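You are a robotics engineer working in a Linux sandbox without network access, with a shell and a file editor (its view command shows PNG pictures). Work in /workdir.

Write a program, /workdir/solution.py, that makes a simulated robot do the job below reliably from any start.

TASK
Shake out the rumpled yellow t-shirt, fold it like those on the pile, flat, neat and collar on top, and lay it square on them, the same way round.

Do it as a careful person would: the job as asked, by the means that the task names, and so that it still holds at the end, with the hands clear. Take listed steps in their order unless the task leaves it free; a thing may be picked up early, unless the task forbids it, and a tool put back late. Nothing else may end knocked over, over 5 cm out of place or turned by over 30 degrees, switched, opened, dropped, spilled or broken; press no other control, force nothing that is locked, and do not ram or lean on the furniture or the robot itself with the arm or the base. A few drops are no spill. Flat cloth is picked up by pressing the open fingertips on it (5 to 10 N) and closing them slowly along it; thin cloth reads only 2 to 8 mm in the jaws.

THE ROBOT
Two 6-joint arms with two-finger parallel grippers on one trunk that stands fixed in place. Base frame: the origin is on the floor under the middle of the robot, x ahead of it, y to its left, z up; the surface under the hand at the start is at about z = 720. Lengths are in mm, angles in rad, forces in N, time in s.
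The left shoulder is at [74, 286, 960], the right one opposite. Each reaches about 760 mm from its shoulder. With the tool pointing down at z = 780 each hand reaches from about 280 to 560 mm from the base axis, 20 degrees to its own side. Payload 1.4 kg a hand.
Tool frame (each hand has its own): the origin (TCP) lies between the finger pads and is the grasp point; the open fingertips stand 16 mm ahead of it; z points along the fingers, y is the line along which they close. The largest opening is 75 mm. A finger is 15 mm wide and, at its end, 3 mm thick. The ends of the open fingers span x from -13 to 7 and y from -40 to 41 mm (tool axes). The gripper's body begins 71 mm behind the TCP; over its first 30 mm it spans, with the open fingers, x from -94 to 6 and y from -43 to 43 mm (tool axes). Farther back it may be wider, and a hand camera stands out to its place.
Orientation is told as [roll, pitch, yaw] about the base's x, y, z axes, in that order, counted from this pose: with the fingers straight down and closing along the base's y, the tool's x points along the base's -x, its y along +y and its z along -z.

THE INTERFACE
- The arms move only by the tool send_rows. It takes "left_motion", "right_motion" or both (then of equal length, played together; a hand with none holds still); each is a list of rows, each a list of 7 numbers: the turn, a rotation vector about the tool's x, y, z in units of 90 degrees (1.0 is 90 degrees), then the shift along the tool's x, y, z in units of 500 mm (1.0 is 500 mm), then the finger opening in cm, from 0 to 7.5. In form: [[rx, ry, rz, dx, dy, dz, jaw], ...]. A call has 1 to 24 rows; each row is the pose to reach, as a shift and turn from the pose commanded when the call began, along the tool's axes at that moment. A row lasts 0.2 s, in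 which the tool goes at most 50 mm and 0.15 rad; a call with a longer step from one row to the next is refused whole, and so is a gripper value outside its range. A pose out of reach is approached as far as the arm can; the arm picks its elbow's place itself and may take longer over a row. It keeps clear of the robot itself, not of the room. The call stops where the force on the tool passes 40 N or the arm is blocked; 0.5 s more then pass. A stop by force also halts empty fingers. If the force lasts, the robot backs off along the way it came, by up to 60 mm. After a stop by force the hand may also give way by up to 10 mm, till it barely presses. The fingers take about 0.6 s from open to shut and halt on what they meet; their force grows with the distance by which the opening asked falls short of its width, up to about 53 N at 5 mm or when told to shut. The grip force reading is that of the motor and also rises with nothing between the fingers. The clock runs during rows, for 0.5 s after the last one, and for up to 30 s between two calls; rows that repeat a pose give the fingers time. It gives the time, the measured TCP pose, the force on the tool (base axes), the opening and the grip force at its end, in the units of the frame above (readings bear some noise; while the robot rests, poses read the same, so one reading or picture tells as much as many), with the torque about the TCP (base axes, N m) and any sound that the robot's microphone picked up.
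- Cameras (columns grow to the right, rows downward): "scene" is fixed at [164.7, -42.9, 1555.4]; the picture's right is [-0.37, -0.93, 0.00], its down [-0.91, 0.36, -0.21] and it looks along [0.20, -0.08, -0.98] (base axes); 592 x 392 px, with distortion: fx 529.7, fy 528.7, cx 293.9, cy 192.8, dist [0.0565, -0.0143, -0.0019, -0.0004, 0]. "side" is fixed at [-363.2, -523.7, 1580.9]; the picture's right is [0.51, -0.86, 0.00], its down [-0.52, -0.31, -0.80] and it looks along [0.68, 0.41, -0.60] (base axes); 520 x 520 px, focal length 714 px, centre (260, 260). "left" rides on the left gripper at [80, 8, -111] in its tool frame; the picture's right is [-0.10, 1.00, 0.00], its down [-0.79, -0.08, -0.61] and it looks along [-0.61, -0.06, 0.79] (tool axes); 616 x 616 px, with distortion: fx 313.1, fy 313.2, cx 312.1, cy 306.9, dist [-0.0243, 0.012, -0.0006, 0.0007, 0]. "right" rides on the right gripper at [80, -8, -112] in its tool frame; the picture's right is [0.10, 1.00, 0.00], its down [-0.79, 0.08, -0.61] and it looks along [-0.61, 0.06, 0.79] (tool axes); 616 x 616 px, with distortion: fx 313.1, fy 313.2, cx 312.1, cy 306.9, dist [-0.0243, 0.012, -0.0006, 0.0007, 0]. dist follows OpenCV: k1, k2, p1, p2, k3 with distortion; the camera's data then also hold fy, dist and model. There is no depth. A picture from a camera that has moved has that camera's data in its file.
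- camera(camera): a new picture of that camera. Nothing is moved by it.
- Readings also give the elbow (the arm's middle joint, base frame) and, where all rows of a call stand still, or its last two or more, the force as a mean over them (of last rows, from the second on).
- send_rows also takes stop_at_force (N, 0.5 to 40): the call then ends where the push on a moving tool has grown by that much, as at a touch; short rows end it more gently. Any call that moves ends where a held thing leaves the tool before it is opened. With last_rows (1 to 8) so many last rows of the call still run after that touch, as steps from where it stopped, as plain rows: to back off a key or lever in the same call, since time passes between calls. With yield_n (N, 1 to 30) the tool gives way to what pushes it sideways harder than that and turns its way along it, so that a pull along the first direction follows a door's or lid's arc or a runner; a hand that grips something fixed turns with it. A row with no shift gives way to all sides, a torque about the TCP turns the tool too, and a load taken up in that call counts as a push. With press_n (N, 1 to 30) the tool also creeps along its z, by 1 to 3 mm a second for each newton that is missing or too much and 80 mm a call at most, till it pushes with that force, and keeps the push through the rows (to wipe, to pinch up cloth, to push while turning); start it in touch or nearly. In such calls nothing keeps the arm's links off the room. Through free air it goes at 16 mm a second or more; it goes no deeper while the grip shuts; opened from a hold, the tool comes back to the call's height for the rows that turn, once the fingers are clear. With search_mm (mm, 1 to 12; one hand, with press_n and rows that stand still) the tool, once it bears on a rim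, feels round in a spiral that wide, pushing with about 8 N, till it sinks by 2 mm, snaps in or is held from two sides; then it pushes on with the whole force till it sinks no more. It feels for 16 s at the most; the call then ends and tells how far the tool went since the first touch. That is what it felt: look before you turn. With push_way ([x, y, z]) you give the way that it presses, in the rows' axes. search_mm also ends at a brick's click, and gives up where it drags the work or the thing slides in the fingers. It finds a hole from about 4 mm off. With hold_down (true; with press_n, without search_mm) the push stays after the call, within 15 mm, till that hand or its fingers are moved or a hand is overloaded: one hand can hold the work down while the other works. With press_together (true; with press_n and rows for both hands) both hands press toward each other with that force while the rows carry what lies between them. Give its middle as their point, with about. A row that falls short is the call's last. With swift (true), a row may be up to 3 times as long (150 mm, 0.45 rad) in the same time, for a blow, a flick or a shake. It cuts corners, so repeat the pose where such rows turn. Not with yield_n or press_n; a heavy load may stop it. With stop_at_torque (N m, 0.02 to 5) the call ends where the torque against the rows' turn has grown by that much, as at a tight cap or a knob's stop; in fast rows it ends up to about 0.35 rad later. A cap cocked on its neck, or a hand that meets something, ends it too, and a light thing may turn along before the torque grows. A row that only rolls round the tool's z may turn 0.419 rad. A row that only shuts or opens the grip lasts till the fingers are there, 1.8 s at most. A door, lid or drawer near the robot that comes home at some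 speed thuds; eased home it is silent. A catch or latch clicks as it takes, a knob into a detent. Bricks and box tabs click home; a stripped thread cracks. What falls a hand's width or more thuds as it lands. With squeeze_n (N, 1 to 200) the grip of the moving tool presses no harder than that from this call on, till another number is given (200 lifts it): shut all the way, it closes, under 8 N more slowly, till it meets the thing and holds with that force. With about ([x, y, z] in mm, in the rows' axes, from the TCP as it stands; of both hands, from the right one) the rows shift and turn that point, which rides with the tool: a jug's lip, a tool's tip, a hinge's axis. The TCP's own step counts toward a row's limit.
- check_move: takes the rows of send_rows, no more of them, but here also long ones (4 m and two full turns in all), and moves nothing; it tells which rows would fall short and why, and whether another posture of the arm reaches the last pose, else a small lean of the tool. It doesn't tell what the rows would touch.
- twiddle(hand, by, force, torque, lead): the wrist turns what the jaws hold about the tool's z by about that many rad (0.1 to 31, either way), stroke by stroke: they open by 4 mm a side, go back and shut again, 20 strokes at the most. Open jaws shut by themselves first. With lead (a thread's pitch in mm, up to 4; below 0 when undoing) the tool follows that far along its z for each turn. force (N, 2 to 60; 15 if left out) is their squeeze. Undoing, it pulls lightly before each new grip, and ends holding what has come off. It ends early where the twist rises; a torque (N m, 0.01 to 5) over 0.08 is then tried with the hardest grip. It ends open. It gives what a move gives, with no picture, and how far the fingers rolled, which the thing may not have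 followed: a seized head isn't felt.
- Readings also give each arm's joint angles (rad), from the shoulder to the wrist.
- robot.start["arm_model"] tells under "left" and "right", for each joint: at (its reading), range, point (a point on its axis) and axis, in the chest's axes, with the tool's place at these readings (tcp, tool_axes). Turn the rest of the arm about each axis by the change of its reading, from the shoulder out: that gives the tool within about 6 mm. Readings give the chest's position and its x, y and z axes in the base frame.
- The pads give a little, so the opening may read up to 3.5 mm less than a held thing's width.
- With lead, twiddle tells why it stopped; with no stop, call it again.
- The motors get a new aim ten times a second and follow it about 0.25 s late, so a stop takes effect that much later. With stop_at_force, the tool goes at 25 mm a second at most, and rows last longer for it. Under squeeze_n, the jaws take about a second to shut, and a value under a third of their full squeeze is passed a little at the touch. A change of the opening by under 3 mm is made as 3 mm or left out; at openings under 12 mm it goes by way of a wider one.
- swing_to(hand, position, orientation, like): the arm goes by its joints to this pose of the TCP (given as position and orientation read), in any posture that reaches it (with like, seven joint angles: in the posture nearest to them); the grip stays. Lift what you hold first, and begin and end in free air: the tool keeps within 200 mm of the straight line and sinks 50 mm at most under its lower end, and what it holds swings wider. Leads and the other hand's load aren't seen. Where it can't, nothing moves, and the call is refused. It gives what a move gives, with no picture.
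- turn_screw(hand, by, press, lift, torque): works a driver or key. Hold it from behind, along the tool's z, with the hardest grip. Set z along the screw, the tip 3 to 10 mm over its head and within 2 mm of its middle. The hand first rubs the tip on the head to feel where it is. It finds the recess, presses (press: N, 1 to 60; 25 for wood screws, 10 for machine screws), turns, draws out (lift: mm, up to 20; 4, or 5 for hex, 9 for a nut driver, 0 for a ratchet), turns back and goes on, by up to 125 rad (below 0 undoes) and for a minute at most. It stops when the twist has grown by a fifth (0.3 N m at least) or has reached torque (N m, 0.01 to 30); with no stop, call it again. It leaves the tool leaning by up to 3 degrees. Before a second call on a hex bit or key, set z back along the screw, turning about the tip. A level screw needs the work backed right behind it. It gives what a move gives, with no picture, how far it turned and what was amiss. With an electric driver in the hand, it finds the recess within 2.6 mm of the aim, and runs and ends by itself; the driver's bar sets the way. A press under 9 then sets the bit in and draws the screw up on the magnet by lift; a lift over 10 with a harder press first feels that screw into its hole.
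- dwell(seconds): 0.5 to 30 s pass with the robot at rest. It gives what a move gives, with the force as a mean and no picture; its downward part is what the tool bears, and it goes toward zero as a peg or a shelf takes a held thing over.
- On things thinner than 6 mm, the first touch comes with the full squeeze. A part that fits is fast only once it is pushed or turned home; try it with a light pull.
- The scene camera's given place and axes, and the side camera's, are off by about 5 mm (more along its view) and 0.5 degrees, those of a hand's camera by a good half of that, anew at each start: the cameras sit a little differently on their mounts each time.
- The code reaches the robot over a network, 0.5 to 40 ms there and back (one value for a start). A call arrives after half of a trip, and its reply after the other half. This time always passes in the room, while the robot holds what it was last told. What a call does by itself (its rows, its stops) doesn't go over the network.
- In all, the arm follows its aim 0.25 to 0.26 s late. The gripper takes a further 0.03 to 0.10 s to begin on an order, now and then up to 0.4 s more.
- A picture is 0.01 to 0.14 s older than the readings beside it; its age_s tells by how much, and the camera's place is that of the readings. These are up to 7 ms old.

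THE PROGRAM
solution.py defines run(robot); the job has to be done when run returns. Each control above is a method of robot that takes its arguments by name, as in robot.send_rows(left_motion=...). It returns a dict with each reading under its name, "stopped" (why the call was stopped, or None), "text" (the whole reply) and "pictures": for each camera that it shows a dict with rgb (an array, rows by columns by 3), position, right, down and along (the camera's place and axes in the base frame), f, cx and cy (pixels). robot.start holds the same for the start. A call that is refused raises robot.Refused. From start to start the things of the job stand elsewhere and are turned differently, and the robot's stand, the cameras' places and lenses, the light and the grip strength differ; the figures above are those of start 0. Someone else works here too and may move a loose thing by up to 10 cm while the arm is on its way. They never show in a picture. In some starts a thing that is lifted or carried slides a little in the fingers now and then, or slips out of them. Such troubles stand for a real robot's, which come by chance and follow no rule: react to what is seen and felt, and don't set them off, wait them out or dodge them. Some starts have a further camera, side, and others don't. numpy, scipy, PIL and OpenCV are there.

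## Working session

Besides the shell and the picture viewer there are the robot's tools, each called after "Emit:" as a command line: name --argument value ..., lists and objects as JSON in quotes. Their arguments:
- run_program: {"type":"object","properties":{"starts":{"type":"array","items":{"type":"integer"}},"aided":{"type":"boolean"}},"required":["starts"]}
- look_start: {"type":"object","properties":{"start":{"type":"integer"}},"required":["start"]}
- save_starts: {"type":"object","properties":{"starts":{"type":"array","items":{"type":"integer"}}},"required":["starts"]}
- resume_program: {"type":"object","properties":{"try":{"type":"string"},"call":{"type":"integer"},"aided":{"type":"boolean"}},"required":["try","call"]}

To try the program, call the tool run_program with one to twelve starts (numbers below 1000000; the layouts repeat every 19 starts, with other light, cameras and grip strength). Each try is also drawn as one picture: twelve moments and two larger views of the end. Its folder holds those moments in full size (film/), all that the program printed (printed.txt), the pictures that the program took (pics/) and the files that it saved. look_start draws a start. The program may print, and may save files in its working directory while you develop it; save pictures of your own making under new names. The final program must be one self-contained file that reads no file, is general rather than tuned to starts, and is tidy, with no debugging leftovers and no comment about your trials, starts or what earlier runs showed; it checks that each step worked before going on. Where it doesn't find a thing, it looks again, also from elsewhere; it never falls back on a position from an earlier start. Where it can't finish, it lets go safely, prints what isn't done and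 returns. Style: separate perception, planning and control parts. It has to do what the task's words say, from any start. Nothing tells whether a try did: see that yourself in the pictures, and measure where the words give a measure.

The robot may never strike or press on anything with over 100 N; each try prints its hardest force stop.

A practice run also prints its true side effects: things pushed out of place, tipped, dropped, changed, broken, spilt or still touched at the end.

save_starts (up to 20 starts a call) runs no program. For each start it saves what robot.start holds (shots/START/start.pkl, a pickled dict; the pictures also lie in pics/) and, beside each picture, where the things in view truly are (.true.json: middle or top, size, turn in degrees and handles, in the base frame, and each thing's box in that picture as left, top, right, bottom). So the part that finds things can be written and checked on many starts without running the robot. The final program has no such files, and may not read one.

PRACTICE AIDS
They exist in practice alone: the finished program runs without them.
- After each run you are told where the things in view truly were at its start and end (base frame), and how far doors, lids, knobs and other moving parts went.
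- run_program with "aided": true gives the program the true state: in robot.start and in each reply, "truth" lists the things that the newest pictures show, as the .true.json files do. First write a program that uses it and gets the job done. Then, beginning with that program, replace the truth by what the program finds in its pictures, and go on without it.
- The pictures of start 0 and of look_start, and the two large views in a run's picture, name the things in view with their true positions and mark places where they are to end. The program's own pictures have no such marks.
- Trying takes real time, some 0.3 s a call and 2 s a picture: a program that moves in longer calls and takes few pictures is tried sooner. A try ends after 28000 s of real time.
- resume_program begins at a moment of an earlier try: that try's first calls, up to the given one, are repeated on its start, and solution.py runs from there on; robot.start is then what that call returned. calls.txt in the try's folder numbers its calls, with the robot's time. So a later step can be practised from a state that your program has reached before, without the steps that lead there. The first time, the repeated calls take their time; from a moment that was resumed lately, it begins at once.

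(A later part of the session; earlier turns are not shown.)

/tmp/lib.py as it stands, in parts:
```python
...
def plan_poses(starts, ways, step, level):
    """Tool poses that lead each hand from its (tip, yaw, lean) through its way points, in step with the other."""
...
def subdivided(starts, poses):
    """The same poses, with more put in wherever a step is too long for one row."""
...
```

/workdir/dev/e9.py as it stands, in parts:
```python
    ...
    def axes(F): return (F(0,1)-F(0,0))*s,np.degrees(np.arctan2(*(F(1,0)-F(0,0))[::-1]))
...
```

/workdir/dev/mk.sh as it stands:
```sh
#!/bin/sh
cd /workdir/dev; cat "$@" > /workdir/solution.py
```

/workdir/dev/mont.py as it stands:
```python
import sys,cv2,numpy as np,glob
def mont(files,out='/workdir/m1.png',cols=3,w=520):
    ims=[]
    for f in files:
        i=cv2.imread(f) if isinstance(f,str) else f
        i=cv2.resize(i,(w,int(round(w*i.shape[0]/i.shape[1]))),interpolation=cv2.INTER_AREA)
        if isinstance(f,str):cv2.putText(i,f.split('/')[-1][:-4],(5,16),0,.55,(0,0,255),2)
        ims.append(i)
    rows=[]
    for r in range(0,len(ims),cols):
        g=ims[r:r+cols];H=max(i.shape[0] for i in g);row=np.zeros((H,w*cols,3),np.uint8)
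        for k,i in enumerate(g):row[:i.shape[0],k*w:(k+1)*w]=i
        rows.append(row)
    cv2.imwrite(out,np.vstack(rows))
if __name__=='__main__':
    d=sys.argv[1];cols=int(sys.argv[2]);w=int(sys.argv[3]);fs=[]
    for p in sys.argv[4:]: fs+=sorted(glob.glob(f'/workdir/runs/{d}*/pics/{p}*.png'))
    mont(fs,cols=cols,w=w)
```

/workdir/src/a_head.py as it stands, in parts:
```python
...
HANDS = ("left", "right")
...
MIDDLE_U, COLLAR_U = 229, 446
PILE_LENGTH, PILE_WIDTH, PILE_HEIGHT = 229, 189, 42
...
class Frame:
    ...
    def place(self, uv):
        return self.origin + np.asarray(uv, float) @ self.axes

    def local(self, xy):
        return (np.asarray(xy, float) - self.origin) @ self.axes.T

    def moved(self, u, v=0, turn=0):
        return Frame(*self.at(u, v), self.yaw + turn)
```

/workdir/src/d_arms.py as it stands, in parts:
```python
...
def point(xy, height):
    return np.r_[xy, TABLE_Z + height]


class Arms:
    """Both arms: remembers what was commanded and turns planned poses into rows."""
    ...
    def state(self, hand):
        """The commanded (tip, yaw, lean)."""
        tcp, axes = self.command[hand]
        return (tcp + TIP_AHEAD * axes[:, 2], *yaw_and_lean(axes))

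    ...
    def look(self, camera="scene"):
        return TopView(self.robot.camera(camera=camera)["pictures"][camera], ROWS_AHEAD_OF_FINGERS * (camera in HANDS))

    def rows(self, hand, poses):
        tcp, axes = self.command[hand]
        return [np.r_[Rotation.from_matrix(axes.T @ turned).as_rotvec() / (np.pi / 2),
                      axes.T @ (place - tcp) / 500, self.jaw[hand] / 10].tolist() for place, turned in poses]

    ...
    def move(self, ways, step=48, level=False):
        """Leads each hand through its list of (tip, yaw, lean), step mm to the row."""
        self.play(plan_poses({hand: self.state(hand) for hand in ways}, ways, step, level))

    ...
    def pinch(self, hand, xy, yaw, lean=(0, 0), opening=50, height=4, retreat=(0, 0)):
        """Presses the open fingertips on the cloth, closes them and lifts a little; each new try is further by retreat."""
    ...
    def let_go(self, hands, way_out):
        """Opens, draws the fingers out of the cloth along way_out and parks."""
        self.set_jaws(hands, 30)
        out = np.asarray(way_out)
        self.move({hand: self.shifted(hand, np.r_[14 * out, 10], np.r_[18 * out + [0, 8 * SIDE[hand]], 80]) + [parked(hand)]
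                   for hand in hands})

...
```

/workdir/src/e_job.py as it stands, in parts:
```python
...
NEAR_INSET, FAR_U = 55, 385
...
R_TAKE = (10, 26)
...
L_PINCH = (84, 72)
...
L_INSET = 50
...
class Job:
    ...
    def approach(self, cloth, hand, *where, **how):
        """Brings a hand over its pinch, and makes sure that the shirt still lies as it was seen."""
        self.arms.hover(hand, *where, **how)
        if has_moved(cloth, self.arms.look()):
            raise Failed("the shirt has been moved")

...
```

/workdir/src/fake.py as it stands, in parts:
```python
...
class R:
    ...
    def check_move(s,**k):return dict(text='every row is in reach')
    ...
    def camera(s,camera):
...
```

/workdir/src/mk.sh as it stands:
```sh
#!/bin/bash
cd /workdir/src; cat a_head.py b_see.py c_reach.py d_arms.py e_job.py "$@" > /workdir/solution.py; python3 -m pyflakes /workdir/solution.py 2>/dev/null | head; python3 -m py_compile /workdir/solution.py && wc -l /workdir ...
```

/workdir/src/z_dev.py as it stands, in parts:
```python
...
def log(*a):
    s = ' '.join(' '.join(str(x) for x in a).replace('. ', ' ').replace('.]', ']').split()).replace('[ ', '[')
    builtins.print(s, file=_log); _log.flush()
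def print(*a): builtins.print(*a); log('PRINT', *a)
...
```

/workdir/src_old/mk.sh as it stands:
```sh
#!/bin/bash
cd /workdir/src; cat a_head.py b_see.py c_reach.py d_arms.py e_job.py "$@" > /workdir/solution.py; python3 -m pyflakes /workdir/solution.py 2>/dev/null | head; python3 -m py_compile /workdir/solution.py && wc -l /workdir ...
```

```bash
cd /workdir/src; cat > v2.py <<'EOF'

def _collides(self, ways, step=48):
    poses = subdivided(self.command, plan_poses({hand: self.state(hand) for hand in ways}, ways, step, False))
    count = len(next(iter(poses.values())))
    picks = np.unique(np.linspace(0, count - 1, 24).round().astype(int))
    text = self.robot.check_move(**{hand + "_motion": self.rows(hand, [poses[hand][i] for i in picks]) for hand in poses})["text"]
    return "other arm" in text
Arms.collides = _collides

def lean_of(hand, xy, extra):
    if hand == "right":
        return (8, -6 - extra / 3)
    return (np.interp(xy[1], [-170, -70], [-21, -28]) + extra / 3, np.interp(xy[1], [-250, -170, -70, -20], [24, 20, 5, 0]) + extra)

def take_crease(self, shirt, near, far, base):
    arms = self.arms
    arms.pinch("left", shirt.place(near), shirt.yaw, (PINCH_LEAN, 0), opening=52, height=base + 8, retreat=7 * shirt.axes[0])
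    xy = arms.state("left")[0][:2]
    for extra in (0, 8, 16, 24, 36):
        aside = (point(xy, base + 22), shirt.yaw, lean_of("left", xy, extra))
        if not arms.collides({"left": [aside] * 2, "right": [(point(shirt.place(far), base + z), shirt.yaw, (8, 0)) for z in (55, 0)]}):
            break
    log('  extra', extra)
    arms.move({"left": [aside]}, step=30)
    arms.pinch("right", shirt.place(far), shirt.yaw, (8, 0), opening=52, height=base + 8)
    return np.array([shirt.local(arms.state(hand)[0][:2]) for hand in HANDS]) + [(-TENSION / 2, 0), (TENSION / 2, 0)]
Job.take_crease = take_crease

def carry_crease(self, held, stages, step):
    for extra in (0, 8, 16, 24, 36):
        ways = {hand: [(point(shirt.place(uv), height), shirt.yaw, lean_of(hand, shirt.place(uv), extra)) for shirt, height in stages] for hand, uv in zip(HANDS, held)}
        if not self.arms.collides(ways, step):
            break
    log('  extra', extra)
    self.arms.move(ways, step=step)
Job.carry_crease = carry_crease

def fold_z(self, lie, cloth):
    shirt, near, far = lie.frame, (lie.near_edge + NEAR_INSET, Z_PINCH[0]), (FAR_U, Z_PINCH[1])
    self.approach(cloth, "left", shirt.place(near), shirt.yaw, (PINCH_LEAN, 0), opening=52, height=8)
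    held = self.take_crease(shirt, near, far, 0)
    self.on_pile = True
    goal = self.pile.moved(-(lie.near_edge + COLLAR_U) / 2)
    def at(way): return [(goal.moved(0, v), PILE_HEIGHT + h) for v, h in way]
    line = held * (1, 0)
    self.carry_crease(held, [(shirt.moved(0, 20), 90), (shirt.moved(0, 10), 230)], 40)
    self.carry_crease(line + np.outer(Z_SKEW, (0, 1)), at(Z_UP), 40)
    self.carry_crease(line + np.outer(Z_SKEW, (0, 1)), at(Z_DOWN), 30)
    self.arms.look(); self.side()
    self.carry_crease(line + np.outer(Z_END, (0, 1)), at(Z_BACK), 28)
    for hand in ("right", "left"):
        self.arms.let_go([hand], -goal.axes[1])

def side(self):
    if 'side' in self.arms.robot.start['pictures']: self.arms.robot.camera(camera='side')
Job.side = side

def fold_s(self, lie, cloth):
    arms, shirt = self.arms, lie.frame
    u = S_U
    self.approach(cloth, "left", shirt.at(u, 82), shirt.yaw, opening=52, height=8)
    arms.pinch("left", shirt.at(u, 82), shirt.yaw, opening=52, height=8)
    arms.move({"left": [(point(shirt.at(u, 68), 20), shirt.yaw, (0, 14))]}, step=30)
    arms.pinch("right", shirt.at(u, -78), shirt.yaw, opening=52, height=8)
    self.on_pile = True
    goal = self.pile.moved(-(lie.near_edge + COLLAR_U) / 2)
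    def go(stages, step):
        arms.move({hand: [(point(f.at(u, s[i][0]), s[i][1]), f.yaw, (0, s[i][2])) for f, *s in stages] for i, hand in enumerate(HANDS)}, step=step)
    P = PILE_HEIGHT
    go([(shirt, (62, 90, 14), (-62, 90, -14)), (shirt, (62, 190, 14), (-62, 190, -14))], 35)
    arms.look(); self.side()
    go([(goal, (200, P + 155, 14), (85, P + 100, -25)), (goal, (90, P + 160, 14), (10, P + 63, -45)), (goal, (20, P + 145, 14), (-37, P + 34, -55)), (goal, (-15, P + 142, 14), (-55, P + 26, -55))], 30)
    self.side()
    R = (-55, P + 26, -14)
    go([(goal, (0, P + 105, 14), (-55, P + 26, -50)), (goal, (35, P + 55, 14), (-55, P + 26, -30)), (goal, (62, P + 28, 14), R)], 25)
    arms.let_go(["right"], -goal.axes[1]); arms.let_go(["left"], goal.axes[1])

_fr, _fl = Job.fold_right, Job.fold_left
Job.fold_right = lambda s, lie, cloth: {'P': _fr, 'Z': fold_z, 'S': fold_s}[MODE](s, lie, cloth)
Job.fold_left = lambda s, lie: _fl(s, lie) if MODE == 'P' else None
Job.return_pile = lambda s: None
MODE = 'Z'; PINCH_LEAN = -22; TENSION = 6; S_U = 305
Z_PINCH = (-84, -80); Z_SKEW = (6, -4); Z_END = (-8, 8)
Z_UP = [(10, 295), (-55, 305)]; Z_DOWN = [(-20, 255), (45, 195), (115, 165)]; Z_BACK = [(60, 145), (10, 100), (-30, 55), (-58, 26)]
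R_PINCH = (-92, -84); R_TAKE = (14, 28); L_PINCH = (76, 72); L_INSET = 55
def setup(robot):
    import os
    s = int(os.getcwd().split('_start')[-1])
    globals().update(VARS.get(s, {})); log('V', s, VARS.get(s))
ZA = dict(MODE='Z'); ZC = dict(MODE='Z', NEAR_INSET=46, FAR_U=395, Z_SKEW=(14, -10), TENSION=10, Z_DOWN=[(-20, 250), (50, 185), (125, 160)])
PA = dict(MODE='P'); SS = dict(MODE='S')
VARS = {210: ZA, 212: ZA, 215: ZA, 219: ZC, 222: ZC, 224: ZC, 193: PA, 197: PA, 203: PA, 205: PA, 206: SS, 207: SS, 1: globals()[__import__('os').environ.get('V', 'ZA')]}
EOF
./mk.sh z_dev.py v2.py; for v in ZA ZC PA SS; do V=$v python3 fake.py "((190,-10,-2),(371,-388,0))" 2>&1 | tail -4; done; python3 -c "print([(s,s%19) for s in (210,212,215,219,222,224,193,197,203,205,206,207)])"; for s in 0 1 2 3 4 5 6 7 8 9 10 11 12 13 14 15 16 17 18; do ls ../shots/$s/pics 2>/dev/null| grep -c side.png; done | tr '\n' ' '
```

```text
1054 /workdir/solution.py
F(408,-175,0.0) 85.20000000000002
F(408,-175,0.0) 85.80000000000003
on pile [-12.   6.]
F(408,-175,0.0) 106.10000000000001
F(408,-175,0.0) 81.9
[(210, 1), (212, 3), (215, 6), (219, 10), (222, 13), (224, 15), (193, 3), (197, 7), (203, 13), (205, 15), (206, 16), (207, 17)]
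1 1 1 1 1 1 1 1 1 1 1 1 1 1 1 1 1 1 1 
```

Emit:
run_program --starts '[210,212,215,219,222,224,193,197,203,205,206,207]'

```text
start 210: the program ran to its end; ended at 115 s after 82 calls; force stops 0; side effects: tee pile was pushed out of place; picture: runs/026_start210/film.png
truly, at the start (base frame, mm): yellow t-shirt middle [421.0, 15.0, 722.0], its own corners (two of the hem, then the upper outer ends) [[183.0, 172.0, 722.0], [197.0, -161.0, 722.0], [546.0, -232.0, 722.0], [525.0, 272.0, 723.0]], the middle of its top edge [624.0, 23.0, 722.0], 100% lying open; folded yellow t-shirt middle [371.0, -388.0, 751.0], turned -89.0 degrees; folded yellow t-shirt middle [369.0, -385.0, 730.0], turned -91.0 degrees; checked tea towel middle [364.0, 460.0, 733.0], its own corners [[203.0, 354.0, 721.0], [487.0, 313.0, 721.0], [517.0, 566.0, 721.0], [240.0, 579.0, 721.0]], 48% lying open
truly, at the end (base frame, mm): yellow t-shirt middle [373.0, -182.0, 775.0], its own corners (two of the hem, then the upper outer ends) [[420.0, -203.0, 770.0], [406.0, -168.0, 775.0], [393.0, -134.0, 770.0], [423.0, -236.0, 762.0]], the middle of its top edge [506.0, -182.0, 766.0], 27% lying open; checked tea towel middle [364.0, 460.0, 733.0], its own corners [[203.0, 354.0, 721.0], [487.0, 313.0, 721.0], [517.0, 566.0, 721.0], [240.0, 579.0, 721.0]], 48% lying open; folded yellow t-shirt middle [405.0, -190.0, 751.0], turned -94.0 degrees; folded yellow t-shirt middle [400.0, -194.0, 730.0], turned -95.0 degrees

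start 212: the program ran to its end; ended at 115 s after 78 calls; force stops 0; side effects: tee pile was pushed out of place; picture: runs/026_start212/film.png
truly, at the start (base frame, mm): yellow t-shirt middle [434.0, 25.0, 722.0], its own corners (two of the hem, then the upper outer ends) [[200.0, 187.0, 722.0], [206.0, -146.0, 722.0], [554.0, -225.0, 723.0], [544.0, 279.0, 723.0]], the middle of its top edge [637.0, 29.0, 722.0], 100% lying open; checked tea towel middle [364.0, 460.0, 733.0], its own corners [[203.0, 354.0, 721.0], [487.0, 313.0, 721.0], [517.0, 566.0, 721.0], [240.0, 579.0, 721.0]], 48% lying open; folded yellow t-shirt middle [371.0, -388.0, 751.0], turned -89.0 degrees; folded yellow t-shirt middle [369.0, -385.0, 730.0], turned -91.0 degrees
truly, at the end (base frame, mm): yellow t-shirt middle [369.0, -181.0, 780.0], its own corners (two of the hem, then the upper outer ends) [[460.0, -170.0, 766.0], [418.0, -201.0, 782.0], [402.0, -135.0, 772.0], [413.0, -204.0, 763.0]], the middle of its top edge [478.0, -165.0, 769.0], 24% lying open; checked tea towel middle [364.0, 460.0, 733.0], its own corners [[203.0, 354.0, 721.0], [487.0, 313.0, 721.0], [517.0, 566.0, 721.0], [240.0, 579.0, 721.0]], 48% lying open; folded yellow t-shirt middle [380.0, -181.0, 751.0], turned -89.0 degrees; folded yellow t-shirt middle [379.0, -180.0, 730.0], turned -89.0 degrees

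start 215: the program ran to its end; ended at 116 s after 82 calls; force stops 0; side effects: tee pile was pushed out of place; picture: runs/026_start215/film.png
truly, at the start (base frame, mm): yellow t-shirt middle [396.0, 24.0, 722.0], its own corners (two of the hem, then the upper outer ends) [[161.0, 185.0, 722.0], [169.0, -148.0, 722.0], [517.0, -225.0, 723.0], [505.0, 279.0, 723.0]], the middle of its top edge [599.0, 29.0, 722.0], 100% lying open; folded yellow t-shirt middle [371.0, -388.0, 751.0], turned -89.0 degrees; folded yellow t-shirt middle [369.0, -385.0, 730.0], turned -91.0 degrees; checked tea towel middle [364.0, 460.0, 733.0], its own corners [[203.0, 354.0, 721.0], [487.0, 313.0, 721.0], [517.0, 566.0, 721.0], [240.0, 579.0, 721.0]], 48% lying open
truly, at the end (base frame, mm): yellow t-shirt middle [383.0, 51.0, 729.0], its own corners (two of the hem, then the upper outer ends) [[458.0, 183.0, 722.0], [403.0, -61.0, 724.0], [379.0, -86.0, 730.0], [430.0, 224.0, 721.0]], the middle of its top edge [513.0, 22.0, 722.0], 52% lying open; checked tea towel middle [364.0, 460.0, 733.0], its own corners [[203.0, 354.0, 721.0], [487.0, 313.0, 721.0], [517.0, 566.0, 721.0], [240.0, 579.0, 721.0]], 48% lying open; folded yellow t-shirt middle [410.0, -201.0, 751.0], turned -95.0 degrees; folded yellow t-shirt middle [404.0, -205.0, 730.0], turned -95.0 degrees
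Trouble: the right hand could not pinch the cloth
Trouble: the left hand did not get to its place

start 219: the program ran to its end; ended at 103 s after 73 calls; force stops 0; side effects: tee pile was pushed out of place; picture: runs/026_start219/film.png
truly, at the start (base frame, mm): yellow t-shirt middle [401.0, 25.0, 722.0], its own corners (two of the hem, then the upper outer ends) [[159.0, 177.0, 722.0], [181.0, -156.0, 722.0], [532.0, -219.0, 723.0], [499.0, 284.0, 723.0]], the middle of its top edge [604.0, 38.0, 722.0], 100% lying open; checked tea towel middle [364.0, 460.0, 733.0], its own corners [[203.0, 354.0, 721.0], [487.0, 313.0, 721.0], [517.0, 566.0, 721.0], [240.0, 579.0, 721.0]], 48% lying open; folded yellow t-shirt middle [371.0, -388.0, 751.0], turned -89.0 degrees; folded yellow t-shirt middle [369.0, -385.0, 730.0], turned -91.0 degrees
truly, at the end (base frame, mm): yellow t-shirt middle [394.0, -180.0, 778.0], its own corners (two of the hem, then the upper outer ends) [[487.0, -178.0, 763.0], [455.0, -238.0, 777.0], [468.0, -171.0, 775.0], [427.0, -223.0, 771.0]], the middle of its top edge [494.0, -194.0, 765.0], 25% lying open; checked tea towel middle [364.0, 460.0, 733.0], its own corners [[203.0, 354.0, 721.0], [487.0, 313.0, 721.0], [517.0, 566.0, 721.0], [240.0, 579.0, 721.0]], 48% lying open; folded yellow t-shirt middle [392.0, -204.0, 751.0], turned -94.0 degrees; folded yellow t-shirt middle [389.0, -208.0, 730.0], turned -95.0 degrees

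start 222: the program ran to its end; ended at 102 s after 72 calls; force stops 0; side effects: tee pile was pushed out of place; picture: runs/026_start222/film.png
truly, at the start (base frame, mm): yellow t-shirt middle [415.0, 63.0, 722.0], its own corners (two of the hem, then the upper outer ends) [[182.0, 227.0, 722.0], [186.0, -106.0, 722.0], [533.0, -188.0, 723.0], [527.0, 317.0, 723.0]], the middle of its top edge [618.0, 65.0, 722.0], 100% lying open; folded yellow t-shirt middle [371.0, -338.0, 751.0], turned -89.0 degrees; folded yellow t-shirt middle [369.0, -335.0, 730.0], turned -91.0 degrees; checked tea towel middle [364.0, 510.0, 733.0], its own corners [[203.0, 404.0, 721.0], [487.0, 363.0, 721.0], [517.0, 616.0, 721.0], [240.0, 629.0, 721.0]], 48% lying open
truly, at the end (base frame, mm): yellow t-shirt middle [384.0, -168.0, 775.0], its own corners (two of the hem, then the upper outer ends) [[459.0, -165.0, 766.0], [455.0, -173.0, 772.0], [406.0, -110.0, 771.0], [425.0, -195.0, 762.0]], the middle of its top edge [506.0, -176.0, 763.0], 27% lying open; checked tea towel middle [364.0, 510.0, 733.0], its own corners [[203.0, 404.0, 721.0], [487.0, 363.0, 721.0], [517.0, 616.0, 721.0], [240.0, 629.0, 721.0]], 48% lying open; folded yellow t-shirt middle [409.0, -188.0, 751.0], turned -95.0 degrees; folded yellow t-shirt middle [404.0, -193.0, 730.0], turned -96.0 degrees

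start 224: the program ran to its end; ended at 99 s after 74 calls; force stops 0; side effects: tee pile was pushed out of place; picture: runs/026_start224/film.png
truly, at the start (base frame, mm): yellow t-shirt middle [397.0, 70.0, 722.0], its own corners (two of the hem, then the upper outer ends) [[159.0, 228.0, 722.0], [172.0, -105.0, 722.0], [521.0, -177.0, 723.0], [502.0, 327.0, 723.0]], the middle of its top edge [600.0, 78.0, 722.0], 100% lying open; folded yellow t-shirt middle [371.0, -338.0, 751.0], turned -89.0 degrees; folded yellow t-shirt middle [369.0, -335.0, 730.0], turned -91.0 degrees; checked tea towel middle [364.0, 510.0, 733.0], its own corners [[203.0, 404.0, 721.0], [487.0, 364.0, 721.0], [517.0, 617.0, 721.0], [239.0, 629.0, 721.0]], 48% lying open
truly, at the end (base frame, mm): yellow t-shirt middle [381.0, -176.0, 775.0], its own corners (two of the hem, then the upper outer ends) [[469.0, -172.0, 763.0], [467.0, -235.0, 763.0], [446.0, -168.0, 775.0], [411.0, -179.0, 763.0]], the middle of its top edge [486.0, -166.0, 772.0], 27% lying open; checked tea towel middle [364.0, 510.0, 733.0], its own corners [[203.0, 404.0, 721.0], [487.0, 364.0, 721.0], [517.0, 617.0, 721.0], [239.0, 629.0, 721.0]], 48% lying open; folded yellow t-shirt middle [387.0, -177.0, 751.0], turned -90.0 degrees; folded yellow t-shirt middle [384.0, -176.0, 730.0], turned -89.0 degrees

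start 193: the program ran to its end; ended at 149 s after 96 calls; force stops 0; side effects: tee pile was pushed out of place; picture: runs/026_start193/film.png
truly, at the start (base frame, mm): yellow t-shirt middle [434.0, 25.0, 722.0], its own corners (two of the hem, then the upper outer ends) [[200.0, 187.0, 722.0], [206.0, -146.0, 722.0], [554.0, -225.0, 723.0], [544.0, 279.0, 723.0]], the middle of its top edge [637.0, 29.0, 722.0], 100% lying open; folded yellow t-shirt middle [371.0, -388.0, 751.0], turned -89.0 degrees; folded yellow t-shirt middle [369.0, -385.0, 730.0], turned -91.0 degrees; checked tea towel middle [364.0, 460.0, 733.0], its own corners [[203.0, 354.0, 721.0], [487.0, 313.0, 721.0], [517.0, 566.0, 721.0], [240.0, 579.0, 721.0]], 48% lying open
truly, at the end (base frame, mm): yellow t-shirt middle [367.0, -189.0, 780.0], its own corners (two of the hem, then the upper outer ends) [[441.0, -161.0, 768.0], [434.0, -223.0, 771.0], [395.0, -135.0, 763.0], [377.0, -134.0, 769.0]], the middle of its top edge [474.0, -157.0, 763.0], 24% lying open; checked tea towel middle [364.0, 460.0, 733.0], its own corners [[203.0, 354.0, 721.0], [487.0, 313.0, 721.0], [517.0, 566.0, 721.0], [240.0, 579.0, 721.0]], 48% lying open; folded yellow t-shirt middle [380.0, -180.0, 751.0], turned -88.0 degrees; folded yellow t-shirt middle [380.0, -180.0, 730.0], turned -89.0 degrees
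on pile [-19. -13.]

start 197: the program ran to its end; ended at 171 s after 135 calls; force stops 0; side effects: tee pile was pushed out of place; picture: runs/026_start197/film.png
truly, at the start (base frame, mm): yellow t-shirt middle [403.0, -28.0, 722.0], its own corners (two of the hem, then the upper outer ends) [[169.0, 135.0, 722.0], [174.0, -198.0, 722.0], [522.0, -279.0, 723.0], [514.0, 226.0, 723.0]], the middle of its top edge [606.0, -25.0, 722.0], 100% lying open; checked tea towel middle [364.0, 410.0, 733.0], its own corners [[203.0, 304.0, 721.0], [487.0, 263.0, 721.0], [517.0, 516.0, 721.0], [240.0, 529.0, 721.0]], 48% lying open; folded yellow t-shirt middle [371.0, -438.0, 751.0], turned -89.0 degrees; folded yellow t-shirt middle [369.0, -435.0, 730.0], turned -91.0 degrees
truly, at the end (base frame, mm): yellow t-shirt middle [354.0, -181.0, 776.0], its own corners (two of the hem, then the upper outer ends) [[322.0, -57.0, 722.0], [392.0, -145.0, 763.0], [364.0, -145.0, 763.0], [304.0, -93.0, 760.0]], the middle of its top edge [469.0, -199.0, 766.0], 26% lying open; checked tea towel middle [364.0, 410.0, 733.0], its own corners [[203.0, 304.0, 721.0], [486.0, 263.0, 721.0], [517.0, 516.0, 721.0], [240.0, 529.0, 721.0]], 48% lying open; folded yellow t-shirt middle [408.0, -195.0, 751.0], turned -93.0 degrees; folded yellow t-shirt middle [404.0, -190.0, 730.0], turned -93.0 degrees
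Trouble: the right hand could not pinch the cloth
on pile [-33.  15.]

start 203: the program ran to its end; ended at 133 s after 92 calls; force stops 0; side effects: tee pile was pushed out of place; picture: runs/026_start203/film.png
truly, at the start (base frame, mm): yellow t-shirt middle [415.0, 63.0, 722.0], its own corners (two of the hem, then the upper outer ends) [[182.0, 227.0, 722.0], [186.0, -106.0, 722.0], [533.0, -188.0, 723.0], [527.0, 317.0, 723.0]], the middle of its top edge [618.0, 65.0, 722.0], 100% lying open; folded yellow t-shirt middle [371.0, -338.0, 751.0], turned -89.0 degrees; folded yellow t-shirt middle [369.0, -335.0, 730.0], turned -91.0 degrees; checked tea towel middle [364.0, 510.0, 733.0], its own corners [[203.0, 404.0, 721.0], [487.0, 363.0, 721.0], [517.0, 616.0, 721.0], [240.0, 629.0, 721.0]], 48% lying open
truly, at the end (base frame, mm): yellow t-shirt middle [373.0, -178.0, 775.0], its own corners (two of the hem, then the upper outer ends) [[353.0, -65.0, 722.0], [434.0, -165.0, 766.0], [379.0, -113.0, 768.0], [396.0, -106.0, 772.0]], the middle of its top edge [507.0, -169.0, 763.0], 27% lying open; checked tea towel middle [364.0, 510.0, 733.0], its own corners [[203.0, 404.0, 721.0], [487.0, 363.0, 721.0], [517.0, 616.0, 721.0], [240.0, 629.0, 721.0]], 48% lying open; folded yellow t-shirt middle [412.0, -194.0, 751.0], turned -95.0 degrees; folded yellow t-shirt middle [405.0, -198.0, 730.0], turned -97.0 degrees
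on pile [-18.  -1.]

start 205: the program ran to its end; ended at 132 s after 101 calls; force stops 0; side effects: tee pile was pushed out of place; paint tee is still touched; picture: runs/026_start205/film.png
truly, at the start (base frame, mm): yellow t-shirt middle [397.0, 70.0, 722.0], its own corners (two of the hem, then the upper outer ends) [[159.0, 228.0, 722.0], [172.0, -105.0, 722.0], [521.0, -178.0, 723.0], [502.0, 327.0, 723.0]], the middle of its top edge [600.0, 78.0, 722.0], 100% lying open; folded yellow t-shirt middle [371.0, -338.0, 751.0], turned -89.0 degrees; folded yellow t-shirt middle [369.0, -335.0, 730.0], turned -91.0 degrees; checked tea towel middle [364.0, 510.0, 733.0], its own corners [[203.0, 404.0, 721.0], [487.0, 363.0, 721.0], [517.0, 616.0, 721.0], [240.0, 629.0, 721.0]], 48% lying open
truly, at the end (base frame, mm): yellow t-shirt middle [378.0, -181.0, 779.0], its own corners (two of the hem, then the upper outer ends) [[480.0, -188.0, 763.0], [479.0, -222.0, 763.0], [432.0, -139.0, 763.0], [397.0, -122.0, 765.0]], the middle of its top edge [483.0, -161.0, 786.0], 23% lying open; folded yellow t-shirt middle [379.0, -183.0, 751.0], turned -91.0 degrees; folded yellow t-shirt middle [377.0, -182.0, 730.0], turned -91.0 degrees
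on pile [-22.   9.]
Trouble: the right hand did not get to its place
Not done: the left hand did not get to its place

start 206: the program ran to its end; ended at 107 s after 71 calls; force stops 0; side effects: tee pile was pushed out of place; picture: runs/026_start206/film.png
truly, at the start (base frame, mm): yellow t-shirt middle [546.0, 68.0, 722.0], its own corners (two of the hem, then the upper outer ends) [[301.0, 214.0, 722.0], [330.0, -118.0, 722.0], [682.0, -173.0, 723.0], [639.0, 330.0, 723.0]], the middle of its top edge [748.0, 86.0, 722.0], 100% lying open; folded yellow t-shirt middle [471.0, -338.0, 751.0], turned -89.0 degrees; folded yellow t-shirt middle [469.0, -335.0, 730.0], turned -91.0 degrees
truly, at the end (base frame, mm): yellow t-shirt middle [436.0, -165.0, 781.0], its own corners (two of the hem, then the upper outer ends) [[500.0, -124.0, 763.0], [497.0, -146.0, 769.0], [442.0, -92.0, 762.0], [452.0, -153.0, 767.0]], the middle of its top edge [533.0, -171.0, 774.0], 21% lying open; checked tea towel middle [464.0, 510.0, 733.0], its own corners [[303.0, 404.0, 721.0], [587.0, 363.0, 721.0], [617.0, 616.0, 721.0], [340.0, 629.0, 721.0]], 48% lying open; folded yellow t-shirt middle [457.0, -185.0, 751.0], turned -87.0 degrees; folded yellow t-shirt middle [457.0, -186.0, 730.0], turned -90.0 degrees

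start 207: the program ran to its end; ended at 98 s after 66 calls; force stops 0; side effects: tee pile was pushed out of place; picture: runs/026_start207/film.png
truly, at the start (base frame, mm): yellow t-shirt middle [460.0, 110.0, 722.0], its own corners (two of the hem, then the upper outer ends) [[221.0, 266.0, 722.0], [236.0, -67.0, 722.0], [586.0, -137.0, 723.0], [563.0, 367.0, 723.0]], the middle of its top edge [663.0, 119.0, 722.0], 100% lying open; folded yellow t-shirt middle [371.0, -288.0, 751.0], turned -89.0 degrees; folded yellow t-shirt middle [369.0, -285.0, 730.0], turned -91.0 degrees
truly, at the end (base frame, mm): yellow t-shirt middle [375.0, -120.0, 780.0], its own corners (two of the hem, then the upper outer ends) [[443.0, -95.0, 763.0], [431.0, -158.0, 780.0], [412.0, -68.0, 763.0], [376.0, -98.0, 766.0]], the middle of its top edge [467.0, -123.0, 766.0], 22% lying open; checked tea towel middle [364.0, 560.0, 733.0], its own corners [[203.0, 454.0, 721.0], [487.0, 413.0, 721.0], [517.0, 666.0, 721.0], [240.0, 679.0, 721.0]], 48% lying open; folded yellow t-shirt middle [393.0, -138.0, 751.0], turned -91.0 degrees; folded yellow t-shirt middle [389.0, -140.0, 730.0], turned -91.0 degrees
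```

```bash
cd /workdir/dev; python3 st.py '026_*' 6 300 P; cp ../m1.png ../m2.png; python3 st.py '026_*' 4 400 R; cd ../runs; grep -h -c extra 026_*/log.txt | tr '\n' ' '; for r in 026_*; do echo $r $(grep -h "extra" $r/log.txt | awk '{print $2}' | tr '\n' ' ') $(grep -h "rose" $r/log.txt | awk '{print $(NF-1)"/"$NF}' | tr '\n' ' '); done
```

```text
6 7 6 6 0 0 5 5 1 5 5 5 026_start193 24 0 8 8 8 0 w3.0/52 w2.9/52 w6.7/19 w7.4/18 w3.5/16 w5.1/11
026_start197 24 24 0 8 8 0 0 w2.9/50 w3.1/50 w6.4/16 w0.0/38 w0.0/39 w0.0/36 w4.3/50 w0.0/39 w1.8/50 w2.4/50 w1.5/50
026_start203 16 0 8 8 8 0 w2.8/58 w3.4/17 w6.2/19 w2.8/58 w3.4/19 w3.1/58
026_start205 16 0 8 16 8 0 w4.4/15 w2.8/48 w5.8/36 w5.2/49 w1.8/50 w6.8/12
026_start206 w3.0/52 w3.3/53 w6.5/23 w6.8/24
026_start207 w2.9/59 w3.4/19 w6.0/24 w6.0/37
026_start210 16 0 0 8 8 w3.4/56 w3.3/21 w6.6/24 w0.0/38 w2.4/55
026_start212 24 0 0 8 8 w3.5/12 w3.5/15 w5.9/21 w6.6/27
026_start215 16 w1.9/58 w3.6/19 w3.8/8 w0.0/30 w0.0/32 w0.0/42
026_start219 16 0 0 0 8 w2.0/60 w2.8/60 w4.0/18 w6.0/18
026_start222 8 0 0 0 8 w3.8/16 w3.8/21 w5.0/58 w3.5/57
026_start224 16 0 0 8 8 w4.4/15 w1.8/48 w4.5/50 w5.0/50
```

View /workdir/m2.png

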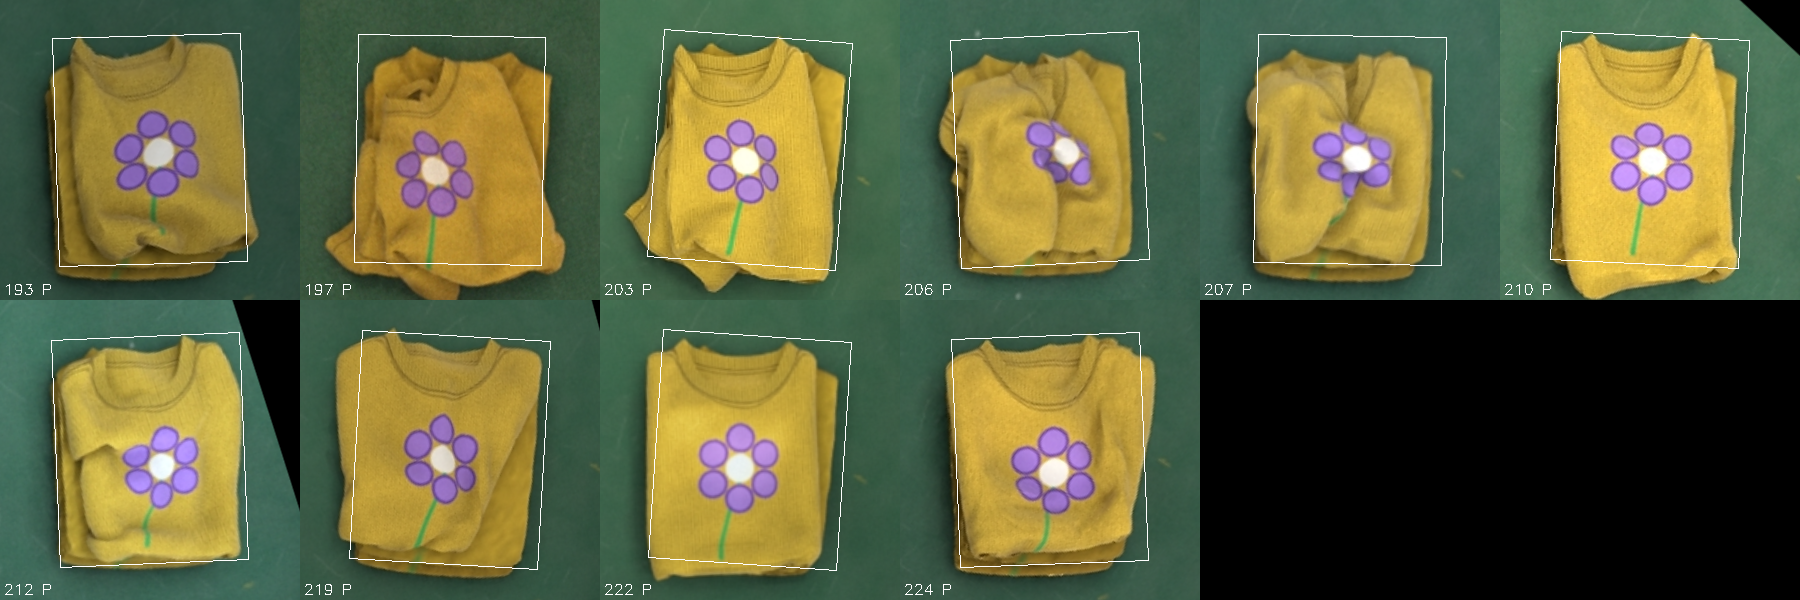

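```bash
cd /workdir/runs; for s in 210 212 219 222 224 215; do echo "== $s"; sed -n '/refined_pile/,$p' 026_start$s/log.txt | grep -v -e PIC -e has_moved -e extra | cut -c1-170 | head -16; done; ls 026_start222/pics 026_start222/film
```

```text
== 210
= refined_pile F(391,-187,-2.9)
[46] t=70 press |l [327 -24 729] y1 l[-22 -0] d[0 -3 1] F[-0 0 7] w52.4 0
[48] t=77 rose |l [329 -22 737] y1 l[-22 -0] d[2 -0 0] F[0 0 -0] w6.6 24
chk right hand would fall short: row 9, 10, 11, 12 (row 9: the arm would meet the other arm; short by 44.0 mm and 0.035 rad; another posture of
chk right hand would fall short: row 9, 10 (row 9: the arm would meet the other arm; short by 14.0 mm and 0.017 rad; another posture of the arm
[55] t=83 press |r [458 -8 748] y1 l[-3 -0] d[-8 7 20] F[-2 1 5] w52.0 0
[57] t=86 rose |r [458 -9 747] y1 l[-3 -0] d[-9 6 -0] F[-1 1 2] w0.0 38
[61] t=90 press |r [464 -7 743] y1 l[-3 -0] d[-2 8 15] F[3 3 6] w51.4 0
[63] t=92 rose |r [464 -11 743] y1 l[-3 -0] d[-2 4 -0] F[3 2 0] w2.4 55
[65] t=94 mv |l [314 -5 938] y1 l[-28 -0] d[-10 7 -12] F[-1 1 -2] w6.5 23 |r [467 -6 948] y1 l[-8 -20] d[-3 -1 -2] F[-4 -2 -1] w2.2 55
[67] t=96 mv |l [315 -230 1064] y-3 l[-27 37] d[2 2 -3] F[2 -4 1] w6.5 23 |r [459 -250 1064] y-3 l[-20 -10] d[1 -0 -3] F[-1 0 -0] w2.2 55
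chk right hand would fall short: row 7, 8, 9 (row 7: the arm would meet the other arm; short by 3.0 mm and 0.0 rad; no clear posture reaches the
[70] t=99 mv |l [322 -66 925] y-3 l[-25 12] d[0 -3 -2] F[0 -0 0] w6.3 22 |r [466 -79 926] y-3 l[-0 -15] d[-0 1 -1] F[-0 -0 -0] w2.2 55
chk left hand would fall short: row 2, 3, 4, 5, 6, 7 (row 2: the arm would meet the other arm; short by 17.0 mm and 0.017 rad; another posture o
[75] t=102 mv |l [314 -245 792] y-3 l[-18 32] d[2 4 4] F[-2 5 1] w6.3 22 |r [461 -238 792] y-3 l[8 -9] d[3 3 4] F[0 -0 1] w2.2 55
> 79 check_packet real 1644
== 212
= refined_pile F(379,-178,2.4)
[46] t=74 press |l [339 -17 727] y-2 l[-22 0] d[-2 -5 -1] F[-2 1 6] w51.4 0
[48] t=81 rose |l [339 -15 737] y-2 l[-22 0] d[-2 -3 0] F[2 -2 -1] w5.9 21
chk right hand would fall short: row 8, 9, 10, 11, 12 (row 8: the arm would meet the other arm; short by 18.0 mm and 0.017 rad; another posture
chk right hand would fall short: row 9, 10, 11, 12 (row 9: the arm would meet the other arm; short by 33.0 mm and 0.017 rad; another posture of
chk right hand would fall short: row 10 (row 10: the arm would meet the other arm; short by 32.0 mm and 0.017 rad; another posture of the arm re
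[57] t=89 press |r [461 -15 724] y-2 l[-2 0] d[-1 -1 -4] F[-4 -3 8] w51.8 0
[59] t=96 rose |r [461 -13 728] y-2 l[-2 0] d[-0 1 -0] F[4 2 -1] w6.6 27
[61] t=98 mv |l [338 0 950] y-2 l[-28 -0] d[0 3 -0] F[0 1 -2] w4.5 52 |r [461 -10 944] y-2 l[-8 -18] d[-4 -6 -6] F[-1 -3 -2] w6.6 27
[63] t=100 mv |l [316 -226 1067] y2 l[-29 35] d[2 3 -0] F[-1 3 -2] w4.5 52 |r [440 -236 1062] y2 l[-18 -14] d[-2 -2 -5] F[2 0 1] w6.6 27
chk right hand would fall short: row 8, 9 (row 8: the arm would meet the other arm; short by 17.0 mm and 0.017 rad; no clear posture reaches the
[66] t=103 mv |l [308 -66 931] y2 l[-25 12] d[0 -6 4] F[-0 1 -0] w4.5 52 |r [432 -65 926] y2 l[2 -11] d[-4 -1 -1] F[-2 0 -1] w6.6 27
chk left hand would fall short: row 2, 3, 4, 5, 6 (row 2: the arm would meet the other arm; short by 16.0 mm and 0.017 rad; another posture of t
[71] t=106 mv |l [319 -245 795] y2 l[-18 32] d[4 1 7] F[2 -2 0] w4.5 52 |r [439 -226 790] y2 l[8 -9] d[-3 -0 2] F[0 0 0] w6.6 27
> 75 check_packet real 1497
= packet [-120 -85] [106 101] fl [-18 -2] sides [[100.0, -78.0], [101.0, -85.0], [101.0, -85.0]]
== 219
= refined_pile F(391,-204,-3.4)
[44] t=65 press |l [344 -28 739] y-8 l[-22 -0] d[2 -2 11] F[-2 1 8] w51.8 0
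[46] t=72 rose |l [343 -25 749] y-8 l[-22 -0] d[-0 -0 -0] F[0 -1 0] w4.0 18
chk right hand would fall short: row 7, 8, 9, 10, 11 (row 7: the arm would meet the other arm; short by 4.0 mm and 0.0 rad; another posture of t
chk right hand would fall short: row 8, 9 (row 8: the arm would meet the other arm; short by 26.0 mm and 0.017 rad; another posture of the arm r
! 51 the left forearm leant on something, up to 5 N
[53] t=78 press |r [483 -42 725] y-8 l[-2 1] d[3 -1 -3] F[-1 -1 4] w52.0 0
[55] t=84 rose |r [480 -40 732] y-8 l[-2 1] d[-0 1 -0] F[1 0 -1] w6.0 18
[57] t=86 mv |l [340 -14 948] y-8 l[-28 -0] d[1 1 -2] F[-0 -0 -2] w4.0 18 |r [484 -34 948] y-8 l[-10 -16] d[-3 -2 -2] F[-2 0 -0] w4.8 59
[59] t=89 mv |l [317 -238 1073] y-3 l[-29 38] d[4 2 6] F[-2 4 -3] w3.8 18 |r [459 -274 1068] y-3 l[-20 -16] d[-0 -1 1] F[2 -0 -1] w4.8 60
[61] t=92 mv |l [325 -66 923] y-3 l[-28 4] d[2 -5 1] F[2 -3 -0] w3.8 17 |r [464 -94 928] y-3 l[-2 -10] d[-6 -1 6] F[-3 -1 -2] w4.8 60
chk left hand would fall short: row 1, 2, 3, 4, 5, 6, 7, 8 (row 1: the arm would meet the other arm; short by 17.0 mm and 0.052 rad; another pos
[66] t=94 mv |l [313 -266 802] y-3 l[-18 32] d[3 -1 14] F[-2 5 2] w3.5 16 |r [459 -258 797] y-3 l[8 -9] d[-1 0 9] F[0 0 0] w4.8 60
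> 70 check_packet real 1417
= packet [-125 -86] [116 118] fl [-9 11] sides [[106.0, -82.0], [113.0, -86.0], [118.0, -85.0]]
== 222
= refined_pile F(408,-178,-3.9)
[44] t=72 press |l [339 -20 726] y1 l[-22 -0] d[2 -3 -2] F[-3 3 7] w51.5 0
[46] t=76 rose |l [338 -19 736] y1 l[-22 -0] d[1 -2 0] F[-0 1 1] w5.0 58
chk right hand would fall short: row 9, 10, 11, 12 (row 9: the arm would meet the other arm; short by 45.0 mm and 0.035 rad; another posture of
! 50 the left forearm leant on something, up to 5 N
[52] t=82 press |r [468 -13 749] y1 l[-6 -0] d[-10 -4 21] F[-2 -1 6] w51.8 0
[54] t=84 rose |r [467 -13 749] y1 l[-6 -0] d[-11 -4 -0] F[-2 -2 1] w3.5 57
[56] t=86 mv |l [323 1 932] y1 l[-28 -0] d[-8 7 -18] F[1 -1 -5] w4.8 58 |r [468 2 957] y1 l[-10 -22] d[-15 1 7] F[-5 -1 2] w3.5 58
[58] t=88 mv |l [332 -211 1063] y-4 l[-29 34] d[5 3 -4] F[2 -2 2] w4.8 57 |r [470 -243 1059] y-4 l[-22 -6] d[-6 5 -8] F[-4 0 -2] w3.5 58
[60] t=91 mv |l [340 -39 922] y-4 l[-28 1] d[1 -5 0] F[-1 2 -2] w4.8 58 |r [481 -67 920] y-4 l[-6 -14] d[-7 1 -2] F[1 0 1] w3.5 58
chk left hand would fall short: row 2, 3, 4, 5, 9, 10 (row 2: the arm would meet the other arm; short by 7.0 mm and 0.017 rad; another posture o
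[65] t=94 mv |l [331 -233 793] y-4 l[-18 31] d[6 6 5] F[-0 3 0] w4.5 58 |r [476 -230 790] y-4 l[8 -9] d[-1 3 2] F[-0 0 0] w3.5 58
> 69 check_packet real 1348
= packet [-132 -78] [109 113] fl [-17 19] sides [[104.0, -75.0], [110.0, -78.0], [113.0, -78.0]]
== 224
= refined_pile F(394,-178,2.3)
[44] t=68 press |l [354 -23 732] y2 l[-22 -0] d[1 -3 4] F[-2 2 8] w52.1 0
[46] t=72 rose |l [354 -23 741] y2 l[-22 -0] d[1 -3 0] F[2 -2 -0] w4.5 50
chk right hand would fall short: row 8, 9, 10, 11, 12 (row 8: the arm would meet the other arm; short by 10.0 mm and 0.017 rad; another posture
chk right hand would fall short: row 9, 10 (row 9: the arm would meet the other arm; short by 18.0 mm and 0.017 rad; another posture of the arm
[53] t=78 press |r [477 -9 728] y2 l[-7 -1] d[-8 2 0] F[0 1 6] w51.7 0
[55] t=81 rose |r [477 -3 739] y2 l[-7 -1] d[-8 8 -0] F[2 2 -1] w5.0 50
[57] t=83 mv |l [353 -13 947] y2 l[-28 -0] d[6 -2 -3] F[1 -1 -2] w4.4 50 |r [476 -1 944] y2 l[-14 -18] d[-14 -0 -6] F[2 1 1] w4.8 50
[59] t=85 mv |l [332 -220 1066] y2 l[-31 33] d[10 2 -1] F[1 -2 -0] w4.4 50 |r [456 -234 1059] y2 l[-20 -14] d[-9 6 -8] F[1 0 2] w4.8 50
chk right hand would fall short: row 10 (row 10: the arm would meet the other arm; short by 12.0 mm and 0.0 rad; no clear posture reaches the la
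[62] t=88 mv |l [331 -51 928] y2 l[-25 10] d[16 -8 6] F[4 -3 -0] w4.3 50 |r [456 -49 920] y2 l[-0 -15] d[-2 12 -2] F[-5 -2 -2] w4.8 50
chk left hand would fall short: row 3, 4, 5, 6 (row 3: the arm would meet the other arm; short by 14.0 mm and 0.017 rad; another posture of the
[67] t=91 mv |l [332 -243 797] y2 l[-18 32] d[9 4 9] F[-1 3 2] w4.3 50 |r [456 -221 784] y2 l[8 -9] d[-9 5 -4] F[3 0 -1] w4.8 50
> 71 check_packet real 1713
= packet [-128 -105] [107 104] fl [-24 3] sides [[101.0, -78.0], [102.0, -100.0], [103.0, -105.0]]
== 215
= refined_pile F(405,-193,-3.5)
[45] t=70 press |l [344 -27 721] y-2 l[-22 0] d[2 -2 -7] F[-2 2 5] w51.8 0
[47] t=76 rose |l [342 -23 731] y-2 l[-22 0] d[-0 2 0] F[0 -0 0] w3.8 8
chk right hand would fall short: row 8, 9, 10, 11, 12 (row 8: the arm would meet the other arm; short by 9.0 mm and 0.0 rad; another posture of
chk right hand would fall short: row 9, 10 (row 9: the arm would meet the other arm; short by 23.0 mm and 0.017 rad; another posture of the arm
[54] t=82 press |r [459 -20 753] y-2 l[-3 0] d[-15 6 25] F[-3 2 7] w52.1 0
[56] t=85 rose |r [458 -21 753] y-2 l[-3 0] d[-15 4 -0] F[-0 1 3] w0.0 30
[60] t=89 press |r [474 -19 744] y-2 l[-3 0] d[0 7 16] F[1 0 5] w51.8 0
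[62] t=91 rose |r [475 -22 744] y-2 l[-3 0] d[1 3 -0] F[-0 -1 2] w0.0 32
[66] t=95 press |r [475 -20 743] y-2 l[-3 0] d[1 5 15] F[0 0 4] w51.8 0
[68] t=98 rose |r [475 -21 742] y-2 l[-3 0] d[1 4 0] F[1 -1 2] w0.0 42
PRINT Trouble: the right hand could not pinch the cloth
! 72 right : row 2 (row 2: the arm would meet the other arm; short by 18.0 mm and 0.017 rad)
> 74 see_shirt real 1123
= read_lie Lie1 F(79,84,-5.7) e195 m0.045 fl[309 -7]
= fit_pile F(407,-195,-4.1) m0.089 s0.98
026_start222/film:
00_0s.png
01_7s.png
02_20s.png
03_33s.png
04_41s.png
05_57s.png
06_62s.png
07_70s.png
08_81s.png
09_91s.png
10_102s.png
11_102s.png

026_start222/pics:
000_left.json
000_left.png
000_right.json
000_right.png
000_scene.json
000_scene.png
000_side.json
000_side.png
003_right.json
003_right.png
004_scene.json
004_scene.png
006_scene.json
006_scene.png
025_scene.json
025_scene.png
027_right.json
027_right.png
030_right.json
030_right.png
038_right.json
038_right.png
046_right.json
046_right.png
048_scene.json
048_scene.png
050_scene.json
050_scene.png
072_scene.json
072_scene.png
073_side.json
073_side.png
082_scene.json
082_scene.png
083_scene.json
083_scene.png
084_side.json
084_side.png
```

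```bash
cd /workdir/dev; cat mont.py cam.py | head -70
```

```text
import sys,cv2,numpy as np,glob
def mont(files,out='/workdir/m1.png',cols=3,w=520):
    ims=[]
    for f in files:
        i=cv2.imread(f) if isinstance(f,str) else f
        i=cv2.resize(i,(w,int(round(w*i.shape[0]/i.shape[1]))),interpolation=cv2.INTER_AREA)
        if isinstance(f,str):cv2.putText(i,f.split('/')[-1][:-4],(5,16),0,.55,(0,0,255),2)
        ims.append(i)
    rows=[]
    for r in range(0,len(ims),cols):
        g=ims[r:r+cols];H=max(i.shape[0] for i in g);row=np.zeros((H,w*cols,3),np.uint8)
        for k,i in enumerate(g):row[:i.shape[0],k*w:(k+1)*w]=i
        rows.append(row)
    cv2.imwrite(out,np.vstack(rows))
if __name__=='__main__':
    d=sys.argv[1];cols=int(sys.argv[2]);w=int(sys.argv[3]);fs=[]
    for p in sys.argv[4:]: fs+=sorted(glob.glob(f'/workdir/runs/{d}*/pics/{p}*.png'))
    mont(fs,cols=cols,w=w)
import numpy as np,cv2
def project(c,P):
    d=np.asarray(P,float)-c['position'];z=d@c['along'];z=np.where(z>1,z,np.nan);x=d@c['right']/z;y=d@c['down']/z
    k=c.get('dist',np.zeros(5));r=x*x+y*y;s=1+k[0]*r+k[1]*r*r+k[4]*r**3
    s=np.where(r<2.2,s,np.nan)
    u=x*s+2*k[2]*x*y+k[3]*(r+2*x*x);v=y*s+k[2]*(r+2*y*y)+2*k[3]*x*y
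    return np.stack([u*c['f']+c['cx'],v*c.get('fy',c['f'])+c['cy']],-1)
def top(c,z=722,x=(100,860),y=(-700,750),mm=1.,grid=True):
    X,Y=np.meshgrid(np.arange(x[1],x[0],-mm),np.arange(y[1],y[0],-mm),indexing='ij')
    uv=np.nan_to_num(project(c,np.stack([X,Y,X*0+z],-1)),nan=-10).astype(np.float32)
    im=cv2.remap(np.ascontiguousarray(c['rgb'][...,::-1]),uv[...,0],uv[...,1],cv2.INTER_LINEAR)
    if grid:
        for a in range(int(np.ceil(x[0]/100)*100),x[1],100):
            r=int((x[1]-a)/mm);cv2.putText(im,str(a),(0,r),0,.4,(0,0,255),1)
            for b in range(int(np.ceil(y[0]/100)*100),y[1],100):
                k=int((y[1]-b)/mm);cv2.drawMarker(im,(k,r),(0,0,255),0,7);cv2.putText(im,str(b),(k-10,12),0,.4,(0,0,255),1)
    return im
import json,glob
def load(f):
    c=json.load(open(f[:-4]+'.json'));c={k:np.array(v) if isinstance(v,list) else v for k,v in c.items()};c['rgb']=cv2.imread(f)[...,::-1].copy();return c
def pics(run,kind='scene'): return sorted(glob.glob(f'/workdir/runs/{run}/pics/*{kind}.png'))
```

```bash
cd /workdir/dev; python3 - <<'EOF'
import glob,cv2
from mont import mont
ims=[]
for s in (210,212,219,222,224,206):
    fs=sorted(glob.glob(f'/workdir/runs/026_start{s}/pics/*side.png'))
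    i=cv2.imread(fs[1]); cv2.putText(i,str(s),(5,20),0,.7,(0,0,255),2); ims.append(i)
mont(ims,cols=3,w=560)
EOF
```

```text
(no output)
```

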